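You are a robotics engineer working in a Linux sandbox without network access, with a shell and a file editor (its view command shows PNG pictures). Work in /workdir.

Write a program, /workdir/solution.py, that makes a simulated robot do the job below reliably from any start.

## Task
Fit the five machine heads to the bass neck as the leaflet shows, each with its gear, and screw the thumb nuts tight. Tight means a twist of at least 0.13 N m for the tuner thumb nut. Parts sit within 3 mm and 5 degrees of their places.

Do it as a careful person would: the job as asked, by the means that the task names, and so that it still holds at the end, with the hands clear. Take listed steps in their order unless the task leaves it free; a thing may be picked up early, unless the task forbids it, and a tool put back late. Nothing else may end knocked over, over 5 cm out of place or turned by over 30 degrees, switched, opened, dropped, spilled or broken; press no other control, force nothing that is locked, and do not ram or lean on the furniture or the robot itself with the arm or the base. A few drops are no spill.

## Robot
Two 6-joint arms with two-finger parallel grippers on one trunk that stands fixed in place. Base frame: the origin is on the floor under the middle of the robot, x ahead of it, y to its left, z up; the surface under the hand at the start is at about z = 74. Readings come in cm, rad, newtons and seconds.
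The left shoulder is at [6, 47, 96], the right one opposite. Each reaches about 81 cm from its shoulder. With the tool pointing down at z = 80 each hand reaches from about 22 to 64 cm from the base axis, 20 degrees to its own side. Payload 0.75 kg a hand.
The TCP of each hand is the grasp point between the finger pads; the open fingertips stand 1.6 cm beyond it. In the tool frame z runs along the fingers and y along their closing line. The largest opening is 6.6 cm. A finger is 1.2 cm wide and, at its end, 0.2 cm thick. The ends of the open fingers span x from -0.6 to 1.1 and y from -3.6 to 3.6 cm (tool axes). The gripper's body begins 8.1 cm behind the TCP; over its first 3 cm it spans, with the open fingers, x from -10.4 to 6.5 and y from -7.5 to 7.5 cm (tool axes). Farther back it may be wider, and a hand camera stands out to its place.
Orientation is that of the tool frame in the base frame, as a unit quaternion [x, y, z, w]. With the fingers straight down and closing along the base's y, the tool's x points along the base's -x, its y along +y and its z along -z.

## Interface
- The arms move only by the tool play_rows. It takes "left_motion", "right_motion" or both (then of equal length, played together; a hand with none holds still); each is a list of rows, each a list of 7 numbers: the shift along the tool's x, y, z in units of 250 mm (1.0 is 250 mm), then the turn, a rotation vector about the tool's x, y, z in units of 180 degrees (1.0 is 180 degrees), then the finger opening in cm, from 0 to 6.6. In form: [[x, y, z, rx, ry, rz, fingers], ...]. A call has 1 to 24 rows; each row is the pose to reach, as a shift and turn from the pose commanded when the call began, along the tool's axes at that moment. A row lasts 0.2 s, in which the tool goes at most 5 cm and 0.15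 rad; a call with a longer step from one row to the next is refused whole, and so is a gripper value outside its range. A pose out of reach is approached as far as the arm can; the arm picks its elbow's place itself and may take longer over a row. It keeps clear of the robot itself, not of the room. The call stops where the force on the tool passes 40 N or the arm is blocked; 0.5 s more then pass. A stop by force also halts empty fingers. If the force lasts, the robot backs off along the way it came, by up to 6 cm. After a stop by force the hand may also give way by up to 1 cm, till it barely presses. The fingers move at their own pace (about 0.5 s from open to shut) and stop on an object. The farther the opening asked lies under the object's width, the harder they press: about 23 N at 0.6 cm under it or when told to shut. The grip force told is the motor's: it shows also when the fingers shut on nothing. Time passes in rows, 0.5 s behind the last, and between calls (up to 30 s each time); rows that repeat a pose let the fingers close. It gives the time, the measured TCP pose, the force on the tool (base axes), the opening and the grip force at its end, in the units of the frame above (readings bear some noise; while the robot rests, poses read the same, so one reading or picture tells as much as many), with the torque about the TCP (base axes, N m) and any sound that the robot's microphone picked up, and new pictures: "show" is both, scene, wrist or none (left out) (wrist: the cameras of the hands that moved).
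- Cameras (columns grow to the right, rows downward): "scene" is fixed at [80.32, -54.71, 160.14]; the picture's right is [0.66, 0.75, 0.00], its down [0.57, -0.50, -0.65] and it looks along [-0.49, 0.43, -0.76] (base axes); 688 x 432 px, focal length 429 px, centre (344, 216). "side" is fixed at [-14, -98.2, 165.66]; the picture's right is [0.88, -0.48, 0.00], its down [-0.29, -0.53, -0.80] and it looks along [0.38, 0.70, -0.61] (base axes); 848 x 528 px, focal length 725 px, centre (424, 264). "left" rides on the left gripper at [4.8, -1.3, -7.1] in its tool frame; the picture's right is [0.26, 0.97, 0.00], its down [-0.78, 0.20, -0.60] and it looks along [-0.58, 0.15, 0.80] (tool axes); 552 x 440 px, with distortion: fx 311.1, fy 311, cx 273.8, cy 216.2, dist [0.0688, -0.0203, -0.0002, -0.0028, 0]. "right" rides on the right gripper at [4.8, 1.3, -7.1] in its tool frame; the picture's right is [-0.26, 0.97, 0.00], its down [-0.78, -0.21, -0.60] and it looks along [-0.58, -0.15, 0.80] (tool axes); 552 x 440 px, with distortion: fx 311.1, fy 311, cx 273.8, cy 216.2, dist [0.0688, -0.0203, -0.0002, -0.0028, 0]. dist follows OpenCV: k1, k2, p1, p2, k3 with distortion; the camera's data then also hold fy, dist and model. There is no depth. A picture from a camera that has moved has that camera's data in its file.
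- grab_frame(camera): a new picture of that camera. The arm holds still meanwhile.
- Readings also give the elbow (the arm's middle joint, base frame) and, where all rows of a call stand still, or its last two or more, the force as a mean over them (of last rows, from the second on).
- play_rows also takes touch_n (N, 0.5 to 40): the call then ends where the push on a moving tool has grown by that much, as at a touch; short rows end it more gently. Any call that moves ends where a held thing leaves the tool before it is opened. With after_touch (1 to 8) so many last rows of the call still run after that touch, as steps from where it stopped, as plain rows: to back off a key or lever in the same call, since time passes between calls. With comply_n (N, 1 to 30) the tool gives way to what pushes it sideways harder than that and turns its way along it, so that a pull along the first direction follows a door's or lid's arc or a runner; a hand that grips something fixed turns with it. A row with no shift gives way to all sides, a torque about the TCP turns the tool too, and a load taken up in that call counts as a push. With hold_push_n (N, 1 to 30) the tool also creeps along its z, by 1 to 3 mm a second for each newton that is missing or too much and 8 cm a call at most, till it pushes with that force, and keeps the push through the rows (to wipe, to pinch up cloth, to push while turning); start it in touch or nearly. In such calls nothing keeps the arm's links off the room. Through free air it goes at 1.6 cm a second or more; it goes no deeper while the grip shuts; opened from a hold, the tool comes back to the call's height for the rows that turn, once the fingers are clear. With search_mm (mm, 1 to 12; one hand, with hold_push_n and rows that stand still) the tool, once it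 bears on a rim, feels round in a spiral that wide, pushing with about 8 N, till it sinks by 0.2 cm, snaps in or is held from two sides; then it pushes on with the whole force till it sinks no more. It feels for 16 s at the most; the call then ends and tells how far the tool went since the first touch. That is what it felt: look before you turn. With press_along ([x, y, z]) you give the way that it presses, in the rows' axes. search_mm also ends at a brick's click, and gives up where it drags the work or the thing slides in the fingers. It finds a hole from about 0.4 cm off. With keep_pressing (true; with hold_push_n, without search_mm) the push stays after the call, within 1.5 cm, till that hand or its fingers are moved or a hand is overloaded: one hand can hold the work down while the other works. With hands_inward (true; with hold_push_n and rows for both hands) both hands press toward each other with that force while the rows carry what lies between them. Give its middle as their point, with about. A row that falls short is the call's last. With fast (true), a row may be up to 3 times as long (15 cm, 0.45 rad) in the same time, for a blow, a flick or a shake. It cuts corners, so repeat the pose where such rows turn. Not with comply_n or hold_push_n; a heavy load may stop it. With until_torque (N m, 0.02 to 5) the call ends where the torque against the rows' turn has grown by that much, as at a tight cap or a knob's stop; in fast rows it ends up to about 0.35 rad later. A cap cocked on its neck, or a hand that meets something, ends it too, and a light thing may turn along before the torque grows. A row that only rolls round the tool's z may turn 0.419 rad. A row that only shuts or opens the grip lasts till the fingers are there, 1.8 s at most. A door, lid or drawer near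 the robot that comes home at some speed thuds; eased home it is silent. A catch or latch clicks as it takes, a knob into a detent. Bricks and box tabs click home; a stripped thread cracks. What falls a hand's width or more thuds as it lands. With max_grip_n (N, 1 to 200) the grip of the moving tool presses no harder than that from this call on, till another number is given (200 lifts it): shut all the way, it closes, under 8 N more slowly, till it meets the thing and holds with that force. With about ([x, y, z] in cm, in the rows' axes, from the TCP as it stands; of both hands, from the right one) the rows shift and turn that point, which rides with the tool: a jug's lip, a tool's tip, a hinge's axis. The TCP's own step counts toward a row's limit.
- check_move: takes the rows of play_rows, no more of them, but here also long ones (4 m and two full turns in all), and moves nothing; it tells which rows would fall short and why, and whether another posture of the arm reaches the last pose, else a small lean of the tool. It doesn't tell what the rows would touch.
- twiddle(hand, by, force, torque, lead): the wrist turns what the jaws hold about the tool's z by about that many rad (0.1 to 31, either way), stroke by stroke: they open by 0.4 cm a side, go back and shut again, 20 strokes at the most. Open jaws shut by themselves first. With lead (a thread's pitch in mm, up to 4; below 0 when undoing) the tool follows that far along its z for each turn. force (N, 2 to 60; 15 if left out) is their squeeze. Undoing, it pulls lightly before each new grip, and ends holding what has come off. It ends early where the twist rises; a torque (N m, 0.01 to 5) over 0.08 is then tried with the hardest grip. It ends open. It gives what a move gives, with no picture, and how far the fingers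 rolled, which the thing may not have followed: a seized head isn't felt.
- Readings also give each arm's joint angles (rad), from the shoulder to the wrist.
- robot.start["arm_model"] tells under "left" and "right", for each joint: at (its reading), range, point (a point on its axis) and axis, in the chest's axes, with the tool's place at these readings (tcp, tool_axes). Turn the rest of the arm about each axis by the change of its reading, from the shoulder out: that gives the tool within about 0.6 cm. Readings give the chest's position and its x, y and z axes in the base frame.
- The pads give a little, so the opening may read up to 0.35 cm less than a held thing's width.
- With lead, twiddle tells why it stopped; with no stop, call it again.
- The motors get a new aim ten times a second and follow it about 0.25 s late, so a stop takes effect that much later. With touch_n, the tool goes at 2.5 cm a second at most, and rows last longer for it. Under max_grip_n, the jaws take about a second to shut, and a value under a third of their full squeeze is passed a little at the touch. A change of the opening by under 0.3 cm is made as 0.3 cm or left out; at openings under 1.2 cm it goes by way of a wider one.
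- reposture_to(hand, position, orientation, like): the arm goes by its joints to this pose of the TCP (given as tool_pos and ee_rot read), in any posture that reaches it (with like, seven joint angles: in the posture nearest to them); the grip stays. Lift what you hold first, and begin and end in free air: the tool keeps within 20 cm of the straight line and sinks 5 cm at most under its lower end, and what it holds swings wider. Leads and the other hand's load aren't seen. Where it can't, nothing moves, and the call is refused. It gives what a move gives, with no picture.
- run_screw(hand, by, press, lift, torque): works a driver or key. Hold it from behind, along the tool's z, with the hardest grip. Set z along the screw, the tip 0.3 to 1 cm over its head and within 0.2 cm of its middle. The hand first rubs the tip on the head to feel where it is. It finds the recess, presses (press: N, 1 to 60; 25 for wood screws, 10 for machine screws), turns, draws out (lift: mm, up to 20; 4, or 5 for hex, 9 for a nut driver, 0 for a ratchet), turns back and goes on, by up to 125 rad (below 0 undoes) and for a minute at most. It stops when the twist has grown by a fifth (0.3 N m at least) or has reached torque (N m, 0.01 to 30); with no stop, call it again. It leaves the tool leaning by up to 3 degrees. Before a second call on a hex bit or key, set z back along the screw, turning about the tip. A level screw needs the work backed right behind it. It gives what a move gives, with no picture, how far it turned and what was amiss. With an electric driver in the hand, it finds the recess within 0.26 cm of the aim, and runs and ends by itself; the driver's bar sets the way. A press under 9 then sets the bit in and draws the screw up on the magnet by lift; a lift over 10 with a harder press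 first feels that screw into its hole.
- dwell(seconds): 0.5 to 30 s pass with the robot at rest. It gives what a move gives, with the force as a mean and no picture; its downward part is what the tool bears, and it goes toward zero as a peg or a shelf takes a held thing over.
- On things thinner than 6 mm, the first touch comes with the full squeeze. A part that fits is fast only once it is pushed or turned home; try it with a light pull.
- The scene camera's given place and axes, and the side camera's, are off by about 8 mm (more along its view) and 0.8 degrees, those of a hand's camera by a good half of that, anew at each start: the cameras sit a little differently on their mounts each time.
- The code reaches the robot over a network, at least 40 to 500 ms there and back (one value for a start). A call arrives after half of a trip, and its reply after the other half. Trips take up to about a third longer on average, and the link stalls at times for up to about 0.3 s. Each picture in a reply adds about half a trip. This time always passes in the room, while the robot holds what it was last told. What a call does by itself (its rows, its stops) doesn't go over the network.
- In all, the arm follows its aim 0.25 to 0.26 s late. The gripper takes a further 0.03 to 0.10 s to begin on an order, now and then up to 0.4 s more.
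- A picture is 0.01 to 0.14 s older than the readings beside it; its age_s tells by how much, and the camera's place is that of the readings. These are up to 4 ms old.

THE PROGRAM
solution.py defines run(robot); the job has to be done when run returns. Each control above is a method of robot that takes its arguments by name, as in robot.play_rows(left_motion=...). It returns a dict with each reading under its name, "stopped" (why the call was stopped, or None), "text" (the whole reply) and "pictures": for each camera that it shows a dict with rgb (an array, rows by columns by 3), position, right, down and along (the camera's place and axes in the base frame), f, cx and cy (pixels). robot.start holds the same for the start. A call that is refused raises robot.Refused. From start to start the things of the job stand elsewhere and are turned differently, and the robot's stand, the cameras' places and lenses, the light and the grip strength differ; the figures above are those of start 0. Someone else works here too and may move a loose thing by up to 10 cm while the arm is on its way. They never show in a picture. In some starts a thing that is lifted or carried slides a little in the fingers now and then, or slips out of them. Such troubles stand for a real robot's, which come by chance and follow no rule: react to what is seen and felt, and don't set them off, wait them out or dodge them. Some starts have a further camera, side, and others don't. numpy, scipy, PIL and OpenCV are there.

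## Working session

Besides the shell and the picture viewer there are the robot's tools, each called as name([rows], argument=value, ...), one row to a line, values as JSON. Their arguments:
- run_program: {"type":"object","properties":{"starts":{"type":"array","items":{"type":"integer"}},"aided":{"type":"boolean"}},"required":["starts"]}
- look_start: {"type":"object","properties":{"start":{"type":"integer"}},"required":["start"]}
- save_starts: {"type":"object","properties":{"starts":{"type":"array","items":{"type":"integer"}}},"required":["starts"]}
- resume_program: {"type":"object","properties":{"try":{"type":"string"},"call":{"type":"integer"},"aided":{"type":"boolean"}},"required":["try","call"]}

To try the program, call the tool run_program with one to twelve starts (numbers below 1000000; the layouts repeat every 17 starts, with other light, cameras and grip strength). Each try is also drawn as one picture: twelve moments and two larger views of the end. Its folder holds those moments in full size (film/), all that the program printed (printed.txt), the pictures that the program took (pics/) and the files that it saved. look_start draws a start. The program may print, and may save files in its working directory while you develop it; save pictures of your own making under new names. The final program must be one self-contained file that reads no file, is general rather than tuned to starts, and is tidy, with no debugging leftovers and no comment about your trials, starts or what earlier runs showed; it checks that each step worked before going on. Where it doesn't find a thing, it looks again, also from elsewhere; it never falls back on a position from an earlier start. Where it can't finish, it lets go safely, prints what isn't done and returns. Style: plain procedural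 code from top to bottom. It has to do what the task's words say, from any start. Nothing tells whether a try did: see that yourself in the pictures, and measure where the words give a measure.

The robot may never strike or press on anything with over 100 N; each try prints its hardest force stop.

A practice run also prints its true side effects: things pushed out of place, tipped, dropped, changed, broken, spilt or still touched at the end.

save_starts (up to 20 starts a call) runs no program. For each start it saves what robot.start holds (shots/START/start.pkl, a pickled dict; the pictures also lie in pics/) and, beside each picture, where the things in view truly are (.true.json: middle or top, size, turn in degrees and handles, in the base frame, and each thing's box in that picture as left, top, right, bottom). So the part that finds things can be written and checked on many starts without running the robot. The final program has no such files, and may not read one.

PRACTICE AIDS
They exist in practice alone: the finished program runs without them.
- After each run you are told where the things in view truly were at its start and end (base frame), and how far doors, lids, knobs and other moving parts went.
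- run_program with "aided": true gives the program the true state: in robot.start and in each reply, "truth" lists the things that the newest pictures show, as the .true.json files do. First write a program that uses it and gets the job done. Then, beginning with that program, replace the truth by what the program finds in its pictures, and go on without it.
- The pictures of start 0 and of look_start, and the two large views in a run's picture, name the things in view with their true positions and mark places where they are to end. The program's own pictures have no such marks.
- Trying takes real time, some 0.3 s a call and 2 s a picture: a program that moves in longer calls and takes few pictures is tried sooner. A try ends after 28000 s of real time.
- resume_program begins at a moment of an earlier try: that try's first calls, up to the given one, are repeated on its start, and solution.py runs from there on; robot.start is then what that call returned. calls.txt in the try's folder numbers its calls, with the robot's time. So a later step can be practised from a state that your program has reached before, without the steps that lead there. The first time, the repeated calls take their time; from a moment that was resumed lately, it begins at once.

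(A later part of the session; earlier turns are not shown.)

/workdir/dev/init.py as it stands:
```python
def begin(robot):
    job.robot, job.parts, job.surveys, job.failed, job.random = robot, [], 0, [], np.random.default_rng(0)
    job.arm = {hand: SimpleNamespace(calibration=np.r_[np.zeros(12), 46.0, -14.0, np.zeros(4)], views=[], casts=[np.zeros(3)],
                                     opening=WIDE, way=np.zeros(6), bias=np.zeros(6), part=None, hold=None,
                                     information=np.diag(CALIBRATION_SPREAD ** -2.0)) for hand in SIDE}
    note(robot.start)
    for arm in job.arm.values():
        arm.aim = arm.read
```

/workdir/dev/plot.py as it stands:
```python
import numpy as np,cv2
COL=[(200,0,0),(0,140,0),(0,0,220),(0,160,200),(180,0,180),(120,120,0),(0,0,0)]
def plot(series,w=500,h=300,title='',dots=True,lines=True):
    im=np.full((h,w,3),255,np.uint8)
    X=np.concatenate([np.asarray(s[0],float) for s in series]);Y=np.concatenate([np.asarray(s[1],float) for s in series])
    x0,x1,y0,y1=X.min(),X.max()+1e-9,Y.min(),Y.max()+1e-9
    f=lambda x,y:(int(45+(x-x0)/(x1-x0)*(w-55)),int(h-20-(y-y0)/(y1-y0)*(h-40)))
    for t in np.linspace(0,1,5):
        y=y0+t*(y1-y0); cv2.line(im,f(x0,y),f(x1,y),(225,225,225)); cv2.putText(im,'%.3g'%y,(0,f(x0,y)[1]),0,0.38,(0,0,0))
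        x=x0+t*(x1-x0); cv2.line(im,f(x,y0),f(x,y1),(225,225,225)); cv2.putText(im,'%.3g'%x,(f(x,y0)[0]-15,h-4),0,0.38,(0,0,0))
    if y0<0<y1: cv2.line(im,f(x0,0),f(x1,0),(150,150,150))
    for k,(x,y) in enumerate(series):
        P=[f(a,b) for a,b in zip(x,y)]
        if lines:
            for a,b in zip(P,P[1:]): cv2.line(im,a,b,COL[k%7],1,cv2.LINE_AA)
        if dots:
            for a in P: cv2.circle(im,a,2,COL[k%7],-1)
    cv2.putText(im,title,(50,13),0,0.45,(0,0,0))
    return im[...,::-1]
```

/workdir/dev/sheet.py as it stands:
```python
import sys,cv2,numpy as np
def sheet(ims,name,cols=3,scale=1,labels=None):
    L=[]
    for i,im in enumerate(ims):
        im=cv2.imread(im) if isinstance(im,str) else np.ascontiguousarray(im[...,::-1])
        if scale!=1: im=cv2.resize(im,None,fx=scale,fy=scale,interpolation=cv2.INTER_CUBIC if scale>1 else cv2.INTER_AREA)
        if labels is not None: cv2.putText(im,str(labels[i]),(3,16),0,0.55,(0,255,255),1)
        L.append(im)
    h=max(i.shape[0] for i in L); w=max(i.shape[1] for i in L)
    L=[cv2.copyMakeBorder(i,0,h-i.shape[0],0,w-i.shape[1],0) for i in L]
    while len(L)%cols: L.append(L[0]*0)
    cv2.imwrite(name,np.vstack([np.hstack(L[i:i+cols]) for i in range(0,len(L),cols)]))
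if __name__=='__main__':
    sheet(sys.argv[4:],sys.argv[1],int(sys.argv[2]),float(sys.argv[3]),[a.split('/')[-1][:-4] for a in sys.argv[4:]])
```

```bash
cd /workdir && awk '/PLAN 327/,/SEAT/' runs/043_start3/out.txt | cut -c1-150 | tail -22;  awk '/PLAN 228/,/SEAT/' runs/043_start4/out.txt | cut -c1-110 | sed 's/ at \[.*F/ F/' | cut -c1-90 | tail -100
```

```text
   last look q 0.74 [ 0.03 -0.06 -0.03] 0.7
   last look q 0.72 [-0.02 -0.06 -0.02] 0.4
334 t686 l at part at [-11.1   60.19  77.65] F [2.4 0.4 3. ] M [-0.02  0.16 -0.01] w 4.20 g 0 miss [ 0.   -0.01 -0.1 ] [-0.1 -0.1 -0.1] 
335 t687 l shut at [-11.1   60.18  77.64] F [0.  0.8 4.6] M [0.11 0.   0.07] w 3.02 g 33 miss [-0.01 -0.02 -0.11] [-0.2 -0.2 -0.3] 
   hold n 350 share 0.85 like 0.98 w 3.02 [ 0.01 -0.    0.02] [ 0.2 -0.1  0.4]
   hold n 351 share 0.89 like 0.95 w 3.02 [ 0.   -0.01  0.11] [-0.   0.1  0.5]
341 t702 l lower 3.40 got [0.21 0.24 3.27] at [ 2.12 22.31 83.78] F [ 5.3 -4.2 -4.7] M [ 0.07 -0.05  0.08] w 3.02 g 33 
   hold n 352 share 0.89 like 0.95 w 3.02 [ 0.   -0.01  0.11] [-0.1  0.1  0.5]
   holes []
343 t704 l lower 3.50 got [0.31 0.02 3.77] at [ 2.23 22.11 83.87] F [ 12.2 -10.3  -2. ] M [0.18 0.05 0.02] w 3.02 g 33 
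344 t706 l lower 3.40 got [0.05 0.19 3.12] at [ 1.96 22.27 83.22] F [ 18.4 -13.6  -3.8] M [0.14 0.09 0.03] w 3.02 g 33 
345 t707 l lower 3.30 got [-0.02  0.07  2.91] at [ 1.9  22.15 83.01] F [-9.1  8.1  0.9] M [ 0.15 -0.02 -0.14] w 3.02 g 33 
346 t708 l lower 2.90 got [0.   0.02 2.75] at [ 1.92 22.1  82.85] F [ 17.7 -13.6  -4.9] M [0.04 0.24 0.03] w 3.02 g 33 
IN machine head after 0 [0.   0.02 2.75]
347 t709 l lower 1.70 got [-0.06  0.02  1.72] at [ 1.86 22.11 81.82] F [-2.1  2.5  3.3] M [0.14 0.08 0.  ] w 3.02 g 33 
348 t711 l lower 0.90 got [ 0.01 -0.    0.9 ] at [ 1.93 22.08 81.  ] F [ 1.9 -1.7  2.1] M [0.18 0.12 0.  ] w 3.02 g 33 
349 t713 l lower 0.08 got [0.02 0.01 0.57] at [ 1.94 22.1  80.67] F [-2.9  4.9  7.2] M [ 0.29  0.09 -0.04] w 3.02 g 33 
350 t715 l lower -0.07 got [0.03 0.02 0.54] at [ 1.9  22.11 80.64] F [13.3 -9.2 -1.2] M [ 0.26  0.01 -0.25] w 3.02 g 33 
351 t719 l lower -0.07 got [0.03 0.05 0.55] at [ 1.99 22.14 80.64] F [-18.2  14.8   7.1] M [-0.07 -0.03  0.17] w 3.02 g 33 
352 t724 l lower -0.22 got [-0.04 -0.02  0.56] at [ 1.79 22.07 80.65] F [ 9.3 -6.  -0.1] M [ 0.08  0.11 -0.29] w 3.02 g 33 
354 t730 l lower -0.22 got [0.06 0.03 0.55] at [ 2.07 22.12 80.64] F [-17.8  16.7   9.6] M [-0.03  0.07  0.17] w 3.02 g 33 
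SEAT machine head 4 [-0.06  0.11  0.6 ] [ 0.9  3.3 -4.2] q 0.90
PLAN 228 t595 machine head 2 left plate -28.0 [-16.8  36.8  77.6] tilt 59.0 [ 2.   9.6 79.
   last look q 0.88 [ 0.07 -0.    0.09] 0.5
   last look q 0.88 [-0.03  0.   -0.01] 0.2
236 t616 l at part F [-4.3  4.   4.6] M [0.   0.03 0.01] w 4.22 g 0 miss [ 0.07 -0.0
237 t617 l shut F [-3.5  1.7  0.4] M [-0.06 -0.07 -0.05] w 3.01 g 32 miss [ 0.14 -0.
   hold n 179 share 0.84 like 0.87 w 3.01 [ 0.   -0.09 -0.15] [ 0.2 -0.1  0.1]
   hold n 186 share 0.60 like 0.69 w 3.01 [ 0.02 -0.16 -0.05] [-4.6  0.1 -0.1]
244 t641 l lower 3.40 got [0.02 0.14 2.9 ] F [ 13.6 -10.4  -2.6] M [0.23 0.2  0.  ] w 3
   hold n 188 share 0.61 like 0.69 w 3.01 [ 0.03 -0.2  -0.03] [-5.3  0.2  0.2]
   holes []
246 t645 l lower 3.50 got [-0.03 -0.14  3.4 ] F [ 12.9 -10.3  -2.8] M [ 0.11  0.07 -0.0
247 t647 l lower 3.40 got [-0.03 -0.11  3.37] F [ 14.3 -11.8  -2.7] M [0.1  0.06 0.  ] 
248 t648 l lower 3.30 got [-0.03 -0.1   3.37] F [ 13.8 -10.8  -2.3] M [0.11 0.11 0.04] 
249 t650 l lower 2.90 got [ 0.1  -0.12  3.38] F [ 5.5 -3.8 10.1] M [ 0.2   0.12 -0.06] 
250 t651 l lower 3.08 got [ 0.11 -0.14  3.4 ] F [-11.    8.4   4.8] M [-0.13 -0.16 -0.0
251 t653 l lift 0.85 got [-0.07  0.15  0.16] F [ 3.  -2.1 -5.7] M [-0.1  -0.12 -0.01] w
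252 t655 l lift 0.85 got [-0.2   0.21  0.86] F [ 8.8 -5.8 -4.7] M [-0.08 -0.09 -0.03] w
   hold n 186 share 0.59 like 0.69 w 3.01 [ 0.02 -0.19 -0.04] [-5.   0.2  0.1]
254 t660 l lower 3.50 got [-0.09  0.2   3.28] F [-12.5  12.    3.7] M [ 0.09  0.16 -0.1
255 t661 l lower 3.40 got [0.02 0.23 3.27] F [-14.5  13.3   4.7] M [ 0.18 -0.14  0.  ] 
256 t662 l lower 3.30 got [0.03 0.23 3.27] F [ 7.8 -4.5 -1.4] M [ 0.27  0.19 -0.07] w 3
257 t664 l lower 2.90 got [ 0.11 -0.09  3.35] F [-0.4  2.7  8.3] M [ 0.29  0.32 -0.09] 
258 t666 l lower 3.05 got [ 0.12 -0.14  3.35] F [1.5 1.1 6.4] M [ 0.2   0.4  -0.05] w 3
259 t668 l lift 0.85 got [-0.12 -0.07  0.48] F [ 2.7 -1.7 -6.9] M [-0.11 -0.08 -0.02] w
260 t669 l lift 0.85 got [-0.15 -0.09  0.78] F [ 0.8 -0.2 -6.4] M [-0.07 -0.09 -0.05] w
   hold n 187 share 0.58 like 0.61 w 3.01 [-0.01 -0.13 -0.07] [-10.9  -1.8  -0.6]
262 t674 l lower 3.50 got [ 0.01 -0.05  3.3 ] F [ 14.7 -10.1  -4.8] M [ 0.11  0.08 -0.0
263 t675 l lower 3.40 got [-0.09  0.06  3.27] F [-0.6 -0.1 -7. ] M [-0.07 -0.15  0.01] 
264 t677 l lower 3.30 got [ 0.17 -0.11  3.36] F [-13.2   7.8   1.2] M [ 0.04 -0.2  -0.0
265 t678 l lower 2.90 got [ 0.27 -0.22  3.37] F [ 4.3 -4.   6.8] M [ 0.14  0.15 -0.08] 
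266 t680 l lower 3.07 got [0.09 0.03 3.33] F [13.5 -8.8 -5.8] M [-0.07 -0.07 -0.07] w 3
267 t681 l lower 3.03 got [0.02 0.08 3.24] F [-11.6   8.7   2.6] M [-0.05 -0.09 -0.01] 
268 t683 l lower 2.94 got [0.02 0.07 3.22] F [-11.7   9.5   4.8] M [0.05 0.   0.14] w 3
269 t685 l lift 0.85 got [-0.02  0.01  0.89] F [ 6.4 -4.8 -6.3] M [-0.07 -0.08  0.  ] w
   hold n 186 share 0.60 like 0.60 w 3.01 [-0.01 -0.12 -0.07] [-11.   -1.8  -0.5]
271 t689 l lower 3.50 got [0.07 0.11 3.44] F [-7.7  6.5  2.4] M [ 0.05  0.06 -0.07] w 3
272 t690 l lower 3.40 got [0.04 0.08 3.28] F [-12.4   9.9   2.9] M [ 0.08 -0.01  0.13] 
273 t692 l lower 3.30 got [0.09 0.05 3.31] F [0.7 1.  5.2] M [ 0.26  0.16 -0.07] w 3.01
274 t694 l lower 2.90 got [ 0.14 -0.01  3.3 ] F [ 3.4 -0.4  6.7] M [ 0.23  0.21 -0.11] 
275 t695 l lower 3.00 got [0.1  0.05 3.24] F [-11.4   9.3   3.5] M [-0.04 -0.12  0.04] 
276 t697 l lower 2.94 got [0.1  0.01 3.26] F [-0.4  4.4  5.1] M [ 0.32  0.21 -0.1 ] w 3
277 t698 l lift 0.85 got [-0.15 -0.16  0.92] F [ 4.1 -2.3 -7.2] M [-0.09 -0.09  0.01] w
   hold n 175 share 0.54 like 0.58 w 3.01 [ 0.   -0.13 -0.07] [-13.5  -1.7   0.3]
279 t703 l lower 3.50 got [-0.34 -0.21  3.59] F [ 0.9 -1.5  2.4] M [ 0.09  0.03 -0.05] 
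280 t705 l lower 3.40 got [-0.24  0.02  3.37] F [-12.6   7.8   1.6] M [-0.08 -0.08  0.0
281 t706 l lower 3.30 got [ 0.08 -0.02  3.32] F [-12.    7.6   1.8] M [-0.05 -0.06  0.0
282 t708 l lower 2.90 got [ 0.22 -0.07  3.34] F [-2.3  0.7  5.1] M [ 0.1   0.13 -0.06] 
283 t709 l lower 3.04 got [ 0.25 -0.08  3.34] F [-0.3  1.7  4.6] M [ 0.    0.01 -0.06] 
284 t711 l lift 0.85 got [ 0.03 -0.1   0.76] F [ 3.4 -1.6 -7. ] M [-0.06 -0.03 -0.04] w
   hold n 172 share 0.55 like 0.58 w 3.01 [ 0.01 -0.01 -0.15] [-13.6  -1.    1.5]
286 t715 l lower 3.50 got [0.22 0.01 3.53] F [-3.3  2.3  1.3] M [0.08 0.06 0.  ] w 3.01
287 t717 l lower 3.40 got [0.02 0.14 3.21] F [ 3.2 -1.2  1.1] M [ 0.04  0.05 -0.12] w 3
288 t718 l lower 3.30 got [0.11 0.07 3.3 ] F [14.3 -8.5 -5.4] M [ 0.1   0.07 -0.05] w 3
289 t720 l lower 2.90 got [0.05 0.05 3.13] F [2.5 0.2 5.2] M [ 0.22  0.12 -0.06] w 3.01
290 t721 l lower 2.83 got [0.12 0.07 3.11] F [-5.6  4.6  2.2] M [ 0.03  0.12 -0.07] w 3
291 t723 l lift 0.85 got [-0.01 -0.02  0.99] F [ 5.7 -4.6 -6.7] M [-0.08 -0.08  0.02] w
   hold n 172 share 0.53 like 0.58 w 3.01 [ 0.   -0.06 -0.12] [-13.6  -1.7   1. ]
293 t727 l lower 3.50 got [0.05 0.08 3.68] F [0.2 1.2 2.1] M [-0.03  0.05 -0.15] w 3.01
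294 t729 l lower 3.40 got [0.07 0.04 3.35] F [-11.9   9.7   1.6] M [-0.06 -0.09  0.03] 
295 t730 l lower 2.90 got [ 0.16 -0.02  3.28] F [ 5.3 -2.   6.8] M [ 0.24  0.17 -0.12] 
296 t732 l lower 2.98 got [ 0.16 -0.02  3.29] F [ 3.7 -1.1  6. ] M [ 0.17  0.18 -0.03] 
297 t734 l lift 0.85 got [-0.03 -0.06  0.69] F [ 2.8 -0.5 -6.1] M [-0.08 -0.08  0.01] w
   hold n 172 share 0.52 like 0.57 w 3.01 [ 0.01 -0.07 -0.11] [-13.7  -1.6   1. ]
299 t738 l lower 3.50 got [ 0.05 -0.1   3.43] F [ 0.7 -0.9  2.3] M [ 0.05 -0.02  0.07] 
300 t739 l lower 3.40 got [-0.11 -0.06  3.32] F [-1.2 -0.4  2.5] M [ 0.07 -0.1   0.12] 
301 t740 l lower 3.30 got [ 0.01 -0.07  3.34] F [-8.1  5.6  2.1] M [ 0.12  0.04 -0.05] 
302 t742 l lower 2.90 got [ 0.11 -0.09  3.28] F [ 5.5 -2.9  5. ] M [ 0.12  0.15 -0.05] 
303 t744 l lower 2.98 got [ 0.12 -0.1   3.28] F [-1.1 -0.8  2.1] M [0.02 0.01 0.09] w 3
304 t745 l lift 0.85 got [ 0.09 -0.06  1.22] F [ 9.4 -7.1 -5.7] M [-0.06 -0.09  0.06] w
   hold n 172 share 0.56 like 0.58 w 3.01 [ 0.   -0.05 -0.12] [-13.5  -1.6   0.9]
306 t750 l lower 3.50 got [-0.19 -0.03  3.59] F [-11.    7.2   2. ] M [0.   0.01 0.02] 
307 t751 l lower 3.40 got [ 0.01 -0.04  3.33] F [-12.8   7.8   1.7] M [-0.02 -0.05  0.0
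308 t753 l lower 2.90 got [ 0.16 -0.12  3.35] F [ 4.2 -2.7  4.9] M [0.08 0.06 0.09] w 3
309 t755 l lower 3.05 got [ 0.15 -0.11  3.36] F [-7.3  6.2  1.6] M [-0.12 -0.14  0.04] 
310 t756 l lift 0.85 got [-0.01  0.09  0.94] F [ 4.2 -1.6 -6.5] M [-0.07 -0.12  0.03] w
   hold n 177 share 0.55 like 0.56 w 3.01 [ 0.   -0.05 -0.14] [-15.5  -1.2   1. ]
312 t760 l lower 3.50 got [-0.06  0.09  3.5 ] F [ 2.9 -1.8  3.1] M [ 0.08  0.03 -0.04] 
313 t762 l lower 3.40 got [-0.13  0.01  3.43] F [-10.9   6.2   1.4] M [ 0.05 -0.03  0.1
314 t763 l lower 3.30 got [0.04 0.   3.31] F [-9.   4.7  2.4] M [ 0.07  0.01 -0.12] w 3
315 t765 l lower 2.90 got [0.14 0.04 2.95] F [-12.1   7.3   1.2] M [-0.06 -0.03  0.09] 
316 t767 l lower 2.65 got [0.09 0.03 2.42] F [-3.7  3.1  1.4] M [ 0.09 -0.05  0.07] w 3
IN machine head after 9 [-0.12  0.09  2.42]
317 t768 l lower 1.70 got [0.11 0.   1.71] F [-9.8  6.7  2.6] M [ 0.13  0.1  -0.02] w 3
318 t770 l lower 0.90 got [ 0.07 -0.01  0.92] F [-3.5  2.7  2.8] M [ 0.06  0.06 -0.01] 
319 t773 l lower 0.08 got [ 0.11 -0.06  0.63] F [-12.6   8.1   5.8] M [0.14 0.08 0.08] 
320 t775 l lower -0.07 got [ 0.17 -0.04  0.61] F [ 7.8 -4.  -2.3] M [ 0.    0.17 -0.18]
321 t779 l lower -0.07 got [ 0.18 -0.05  0.61] F [-12.1   9.2   7.8] M [0.2  0.08 0.15]
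322 t784 l lower -0.22 got [ 0.19 -0.06  0.59] F [ 6.1 -1.5  0. ] M [-0.01  0.25 -0.23]
324 t792 l lower -0.22 got [ 0.21 -0.07  0.6 ] F [-14.8   9.7   9.1] M [0.14 0.11 0.18]
SEAT machine head 2 [-0.07  0.14  0.58] [ 3.5  0.1 -5.9] q 0.88
```

```bash
cd /workdir && ls runs/043_start13/pics | head -50 | tr '\n' ' '; python3 - <<'E'
exec(open('/workdir/dev/lib.py').read())
fs=sorted(glob.glob('/workdir/runs/043_start13/pics/*_right.png'))[-14:]
ims=[cv2.resize(cv2.imread(f),None,fx=0.45,fy=0.45,interpolation=cv2.INTER_AREA) for f in fs]
while len(ims)%5: ims.append(ims[0]*0)
cv2.imwrite('/workdir/v/a.png',np.vstack([np.hstack(ims[i:i+5]) for i in range(0,len(ims),5)]))
E
```

```text
000_left.json 000_left.png 000_right.json 000_right.png 000_scene.json 000_scene.png 000_side.json 000_side.png 004_left.json 004_left.png 006_left.json 006_left.png 011_left.json 011_left.png 014_left.json 014_left.png 016_left.json 016_left.png 019_left.json 019_left.png 025_left.json 025_left.png 030_left.json 030_left.png 034_left.json 034_left.png 037_left.json 037_left.png 042_right.json 042_right.png 045_right.json 045_right.png 048_right.json 048_right.png 050_right.json 050_right.png 053_right.json 053_right.png 055_right.json 055_right.png 058_right.json 058_right.png 060_right.json 060_right.png 
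```

View /workdir/v/a.png

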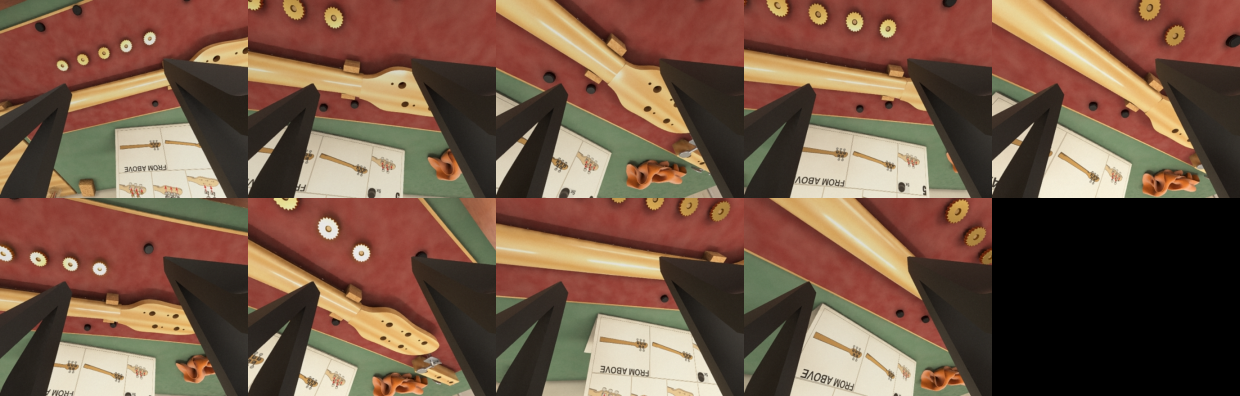

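```bash
cd /workdir && wc -l src/*.py && cat src/10_math.py src/20_arm.py
```

```text
  100 src/10_math.py
  169 src/20_arm.py
   80 src/30_camera.py
  217 src/35_room.py
  114 src/40_holes.py
   86 src/45_survey.py
  171 src/50_shapes.py
  207 src/55_find.py
  187 src/60_grasps.py
  267 src/65_handle.py
   88 src/70_screw.py
  229 src/80_job.py
 1915 total
"""Fit five machine heads, their gears and their thumb nuts to the bass neck.

Lengths are in cm. Places are given in the board's frame: its origin is on the floor under
the middle of the work board, x runs across the board away from the robot, y along it toward
the headstock, z up. Each arm is calibrated against the holes in the headstock and the racks.
"""
from types import SimpleNamespace

import cv2
import numpy as np
from scipy import ndimage
from scipy.spatial.transform import Rotation

inv, norm = np.linalg.inv, np.linalg.norm
UP = np.array([0.0, 0.0, 1.0])
DOWN = np.diag([-1.0, 1.0, -1.0])
job = SimpleNamespace()


class Trouble(Exception):
    """A step that did not work."""


# ---------------------------------------------------------------- poses

def turn(vector):
    return cv2.Rodrigues(np.asarray(vector, float))[0]


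def turn_of(R):
    return Rotation.from_matrix(R[..., :3, :3]).as_rotvec()


def rot_x(a):
    return turn([a, 0, 0])


def rot_y(a):
    return turn([0, a, 0])


def rot_z(a):
    return turn([0, 0, a])


def unit(v):
    return np.asarray(v, float) / norm(v, axis=-1, keepdims=True)


def wrap(a):
    return (a + np.pi) % (2 * np.pi) - np.pi


def pose(R=np.eye(3), p=(0, 0, 0)):
    T = np.eye(4)
    T[:3, :3], T[:3, 3] = R, p
    return T


def shifted(T, by):
    return pose(p=by) @ T


def turned(T, vector, about):
    R = turn(vector)
    return pose(R, about - R @ about) @ T


def nudged(T, x):
    """T moved in its own axes by a shift x[:3] and a turn x[3:]."""
    return T @ pose(turn(x[3:6]), x[:3])


def apply(T, points):
    return np.asarray(points, float) @ T[:3, :3].T + T[:3, 3]


def blend(A, B, share):
    R = turn(turn_of(B[:3, :3] @ A[:3, :3].T) * share) @ A[:3, :3]
    return pose(R, A[:3, 3] + (B[:3, 3] - A[:3, 3]) * share)


def gap(A, B):
    """Distance and angle between two poses."""
    cos = (np.trace(A[:3, :3].T @ B[:3, :3]) - 1) / 2
    return norm(A[:3, 3] - B[:3, 3]), np.arccos(np.clip(cos, -1, 1))


def solve(residual, x, spread, scale, rounds=4):
    """Robust least squares with a Gaussian prior about zero; gives x and its information."""
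    x, prior = np.array(x, float), np.diag(1 / np.square(spread))
    for _ in range(rounds):
        r = residual(x)
        J = np.stack([(residual(x + 1e-5 * e) - r) / 1e-5 for e in np.eye(len(x))], 1) / scale
        w = 1 / (1 + (r / (2 * scale)) ** 2)
        information = J.T @ (J * w[:, None]) + prior
        x -= np.linalg.solve(information, J.T @ (w * r / scale) + prior @ x)
    return x, information


# ---------------------------------------------------------------- the arms

SIDE = {"left": -1, "right": 1}
OTHER = {"left": "right", "right": "left"}
UPPER_ARM, FOREARM, HAND, ELBOW_OFFSET = 30.59, 30.0, 19.975, 0.1974
LOWEST = np.array([-2.95, -1.7, 0.42, -2.95, 0.16, -2.98])
HIGHEST = np.array([2.95, 1.2, 2.98, 2.95, 2.14, 2.98])
FRICTION = np.array([4.3, 14.0, 5.5, 2.0, 1.5, 4.5]) / 1000   # rad by which a joint trails its aim
WIDE = 6.6


def shoulder(hand):
    return np.array([6.0, -47.0 * SIDE[hand], 96.0])


def links(hand, q):
    """Axis and place of each joint, and the tool's pose, in the base frame."""
    s, start = SIDE[hand], shoulder(hand)
    A = rot_z(s * q[0])
    elbow = start + A @ rot_y(q[1] + ELBOW_OFFSET)[:, 2] * UPPER_ARM
    B = A @ rot_y(q[1] + q[2])
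    wrist = elbow + B[:, 2] * FOREARM
    C = B @ rot_z(s * q[3])
    R = C @ rot_y(q[4]) @ rot_z(s * q[5])
    axes = np.array([s * UP, A[:, 1], A[:, 1], s * B[:, 2], C[:, 1], s * R[:, 2]])
    return axes, np.array([start, start, elbow, wrist, wrist, wrist]), pose(R, wrist + R[:, 2] * HAND)


def forward(hand, q):
    return links(hand, q)[2]


def jacobian(hand, q):
    axes, places, T = links(hand, q)
    return np.vstack([np.cross(axes, T[:3, 3] - places).T, axes.T])


def inverse(hand, T):
    """Joint angles for one or many tool poses in the base frame; a stretched arm if too far."""
    s = SIDE[hand]
    w = T[..., :3, 3] - T[..., :3, 2] * HAND - shoulder(hand)
    d = norm(w, axis=-1)
    swing, slope = np.arctan2(w[..., 1], w[..., 0]), np.arccos(w[..., 2] / d)
    a = np.arccos(np.clip((UPPER_ARM ** 2 + d * d - FOREARM ** 2) / (2 * UPPER_ARM * d), -1, 1))
    b = np.arccos(np.clip((FOREARM ** 2 + d * d - UPPER_ARM ** 2) / (2 * FOREARM * d), -1, 1))
    forearm = Rotation.from_euler("ZY", np.stack([swing, slope + b], -1)).as_matrix()
    M = np.swapaxes(forearm, -1, -2) @ T[..., :3, :3]
    return np.stack([s * swing, slope - a - ELBOW_OFFSET, a + b + ELBOW_OFFSET,
                     s * np.arctan2(M[..., 1, 2], M[..., 0, 2]), np.arccos(np.clip(M[..., 2, 2], -1, 1)),
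                     s * np.arctan2(M[..., 2, 1], -M[..., 2, 0])], -1)


def slack(q):
    """How far the joint nearest to the end of its useful range is from it."""
    return (np.minimum(q - LOWEST, HIGHEST - q) * [1, 1.5, 0.6, 1, 1, 1]).min(-1)


def true_pose(hand, q, calibration=None):
    """Where the tool truly is on the board when its joints read q."""
    c = job.arm[hand].calibration if calibration is None else calibration
    return shifted(forward(hand, q + c[:6]), -c[12:15])


def joints_for(hand, T):
    """The joint readings that truly put the tool at T."""
    c = job.arm[hand].calibration
    return inverse(hand, shifted(T, c[12:15])) - c[:6]


def tool(hand):
    return true_pose(hand, job.arm[hand].q)


def note(reply):
    job.reply = reply
    for hand, arm in job.arm.items():
        arm.read = pose(Rotation.from_quat(reply[hand + "_ee_rot"]).as_matrix(), reply[hand + "_tool_pos"])
        arm.joints = np.delete(reply[hand + "_joint angles"], 2)
        arm.q, arm.width = reading(hand, arm.read), reply[hand + "_width"]
        arm.force, arm.moment = np.array(reply[hand + "_contact_force"]), np.array(reply[hand + "_moment"])


def reading(hand, T):
    """The joint angles of a pose that the arm has just read, with its wrist bent as it is."""
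    q = inverse(hand, T)
    if job.arm[hand].joints[4] < 0:
        q[3:] = wrap(q[3] + np.pi), -q[4], wrap(q[5] + np.pi)
    return q


def play(hand, aims, openings=None, **options):
    """Send tool aims (base frame) as rows. Gives the reason if the robot stopped."""
    arm = job.arm[hand]
    openings = np.broadcast_to(arm.opening if openings is None else openings, len(aims))
    show, done = options.pop("show", None), 0
    while done < len(aims):
        rows = []
        for aim, opening in zip(aims[done:done + 24], openings[done:]):
            D = inv(arm.aim) @ aim
            if norm(turn_of(D)) > 2.6:
                break
            rows.append([round(float(v), 8) for v in (*D[:3, 3] / 25, *turn_of(D) / np.pi, opening)])
        done += len(rows)
        if show and done == len(aims):
            options["show"] = show
        note(job.robot.play_rows(**{hand + "_motion": rows}, **options))
        arm.aim, arm.opening = aims[done - 1], float(openings[done - 1])
        if job.reply["stopped"] or "out of reach" in job.reply["text"]:
            arm.aim, arm.bias = arm.read, np.zeros(6)
            return job.reply["stopped"] or "out of reach"
    return None


def friction(q):
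    """The shoulder's friction grows with the arm's outreach."""
    outreach = UPPER_ARM * np.sin(q[1] + ELBOW_OFFSET) + FOREARM * np.sin(q[1] + q[2])
    return FRICTION * [1, np.clip(outreach / 50, 0.3, 1.2), 1, 1, 1, 1]


def aims_for(hand, path):
    """Aims that lead through these joint readings, each joint ahead by its friction and its usual miss."""
    arm = job.arm[hand]
    last, aims = arm.q.copy(), []
    for q in path:
        moves = abs(q - last) > 0.0003
        arm.way[moves], last[moves] = np.sign(q - last)[moves], q[moves]
        aim, before = forward(hand, q + arm.bias + arm.way * friction(q)), aims[-1] if aims else arm.aim
        steps = int(max(gap(before, aim) / np.array([4.8, 0.145]))) + 1
        aims += [blend(before, aim, (k + 1) / steps) for k in range(steps)]
    return aims


def follow(hand, path, opening=None, learn=0.6):
    """Set the fingers, go through joint readings and learn from the miss at the end."""
    arm, aims = job.arm[hand], aims_for(hand, path)
    q0 = arm.q  # DEV
    waits = 0 if opening in (None, arm.opening) else 2
    stopped = play(hand, [arm.aim] * waits + aims + aims[-1:], opening)
    LOG.append(dict(tag='follow', hand=hand, n=job.robot.n, q0=q0, path=np.array(path), aims=inverse(hand, np.array(aims)), q=arm.q, way=arm.way.copy(), bias=arm.bias.copy(), stopped=stopped, held=bool(arm.part), force=arm.force))  # DEV
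    if stopped:
        raise Trouble("the %s hand was stopped: %s" % (hand, stopped))
    J = jacobian(hand, arm.q) * np.repeat([1, 10], 3)[:, None]
    miss = np.linalg.solve(J.T @ J + np.eye(6), J.T @ J @ wrap(path[-1] - arm.q))
    arm.bias = np.clip(arm.bias + learn * miss, -0.04, 0.04)


def move(hand, goal, step=1.0, learn=0.6):
    """Move the tool straight to the goal."""
    start, q = tool(hand), job.arm[hand].q
    n = int(max(*gap(start, goal) / np.array([step, 0.05 * step]), *abs(joints_for(hand, goal) - q) / 0.08)) + 1
    path = joints_for(hand, np.array([blend(start, goal, (k + 1) / n) for k in range(n)]))
    if abs(np.diff(np.vstack([q, path]), axis=0)).max() > 0.6 or slack(path).min() < min(slack(q) - 0.02, -0.08):
        raise Trouble("the %s arm can't go straight there" % hand)
    follow(hand, path, learn=learn)


def settle(hand, goal, near):
    """Move the tool to the goal, and again while it stays farther off than near."""
    for _ in range(4):
        move(hand, goal, 0.3)
        if gap(tool(hand), goal)[0] < near:
            return


def set_fingers(hand, opening, **options):
    play(hand, [job.arm[hand].aim] * 2, opening, **options)
    return job.arm[hand].width
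```

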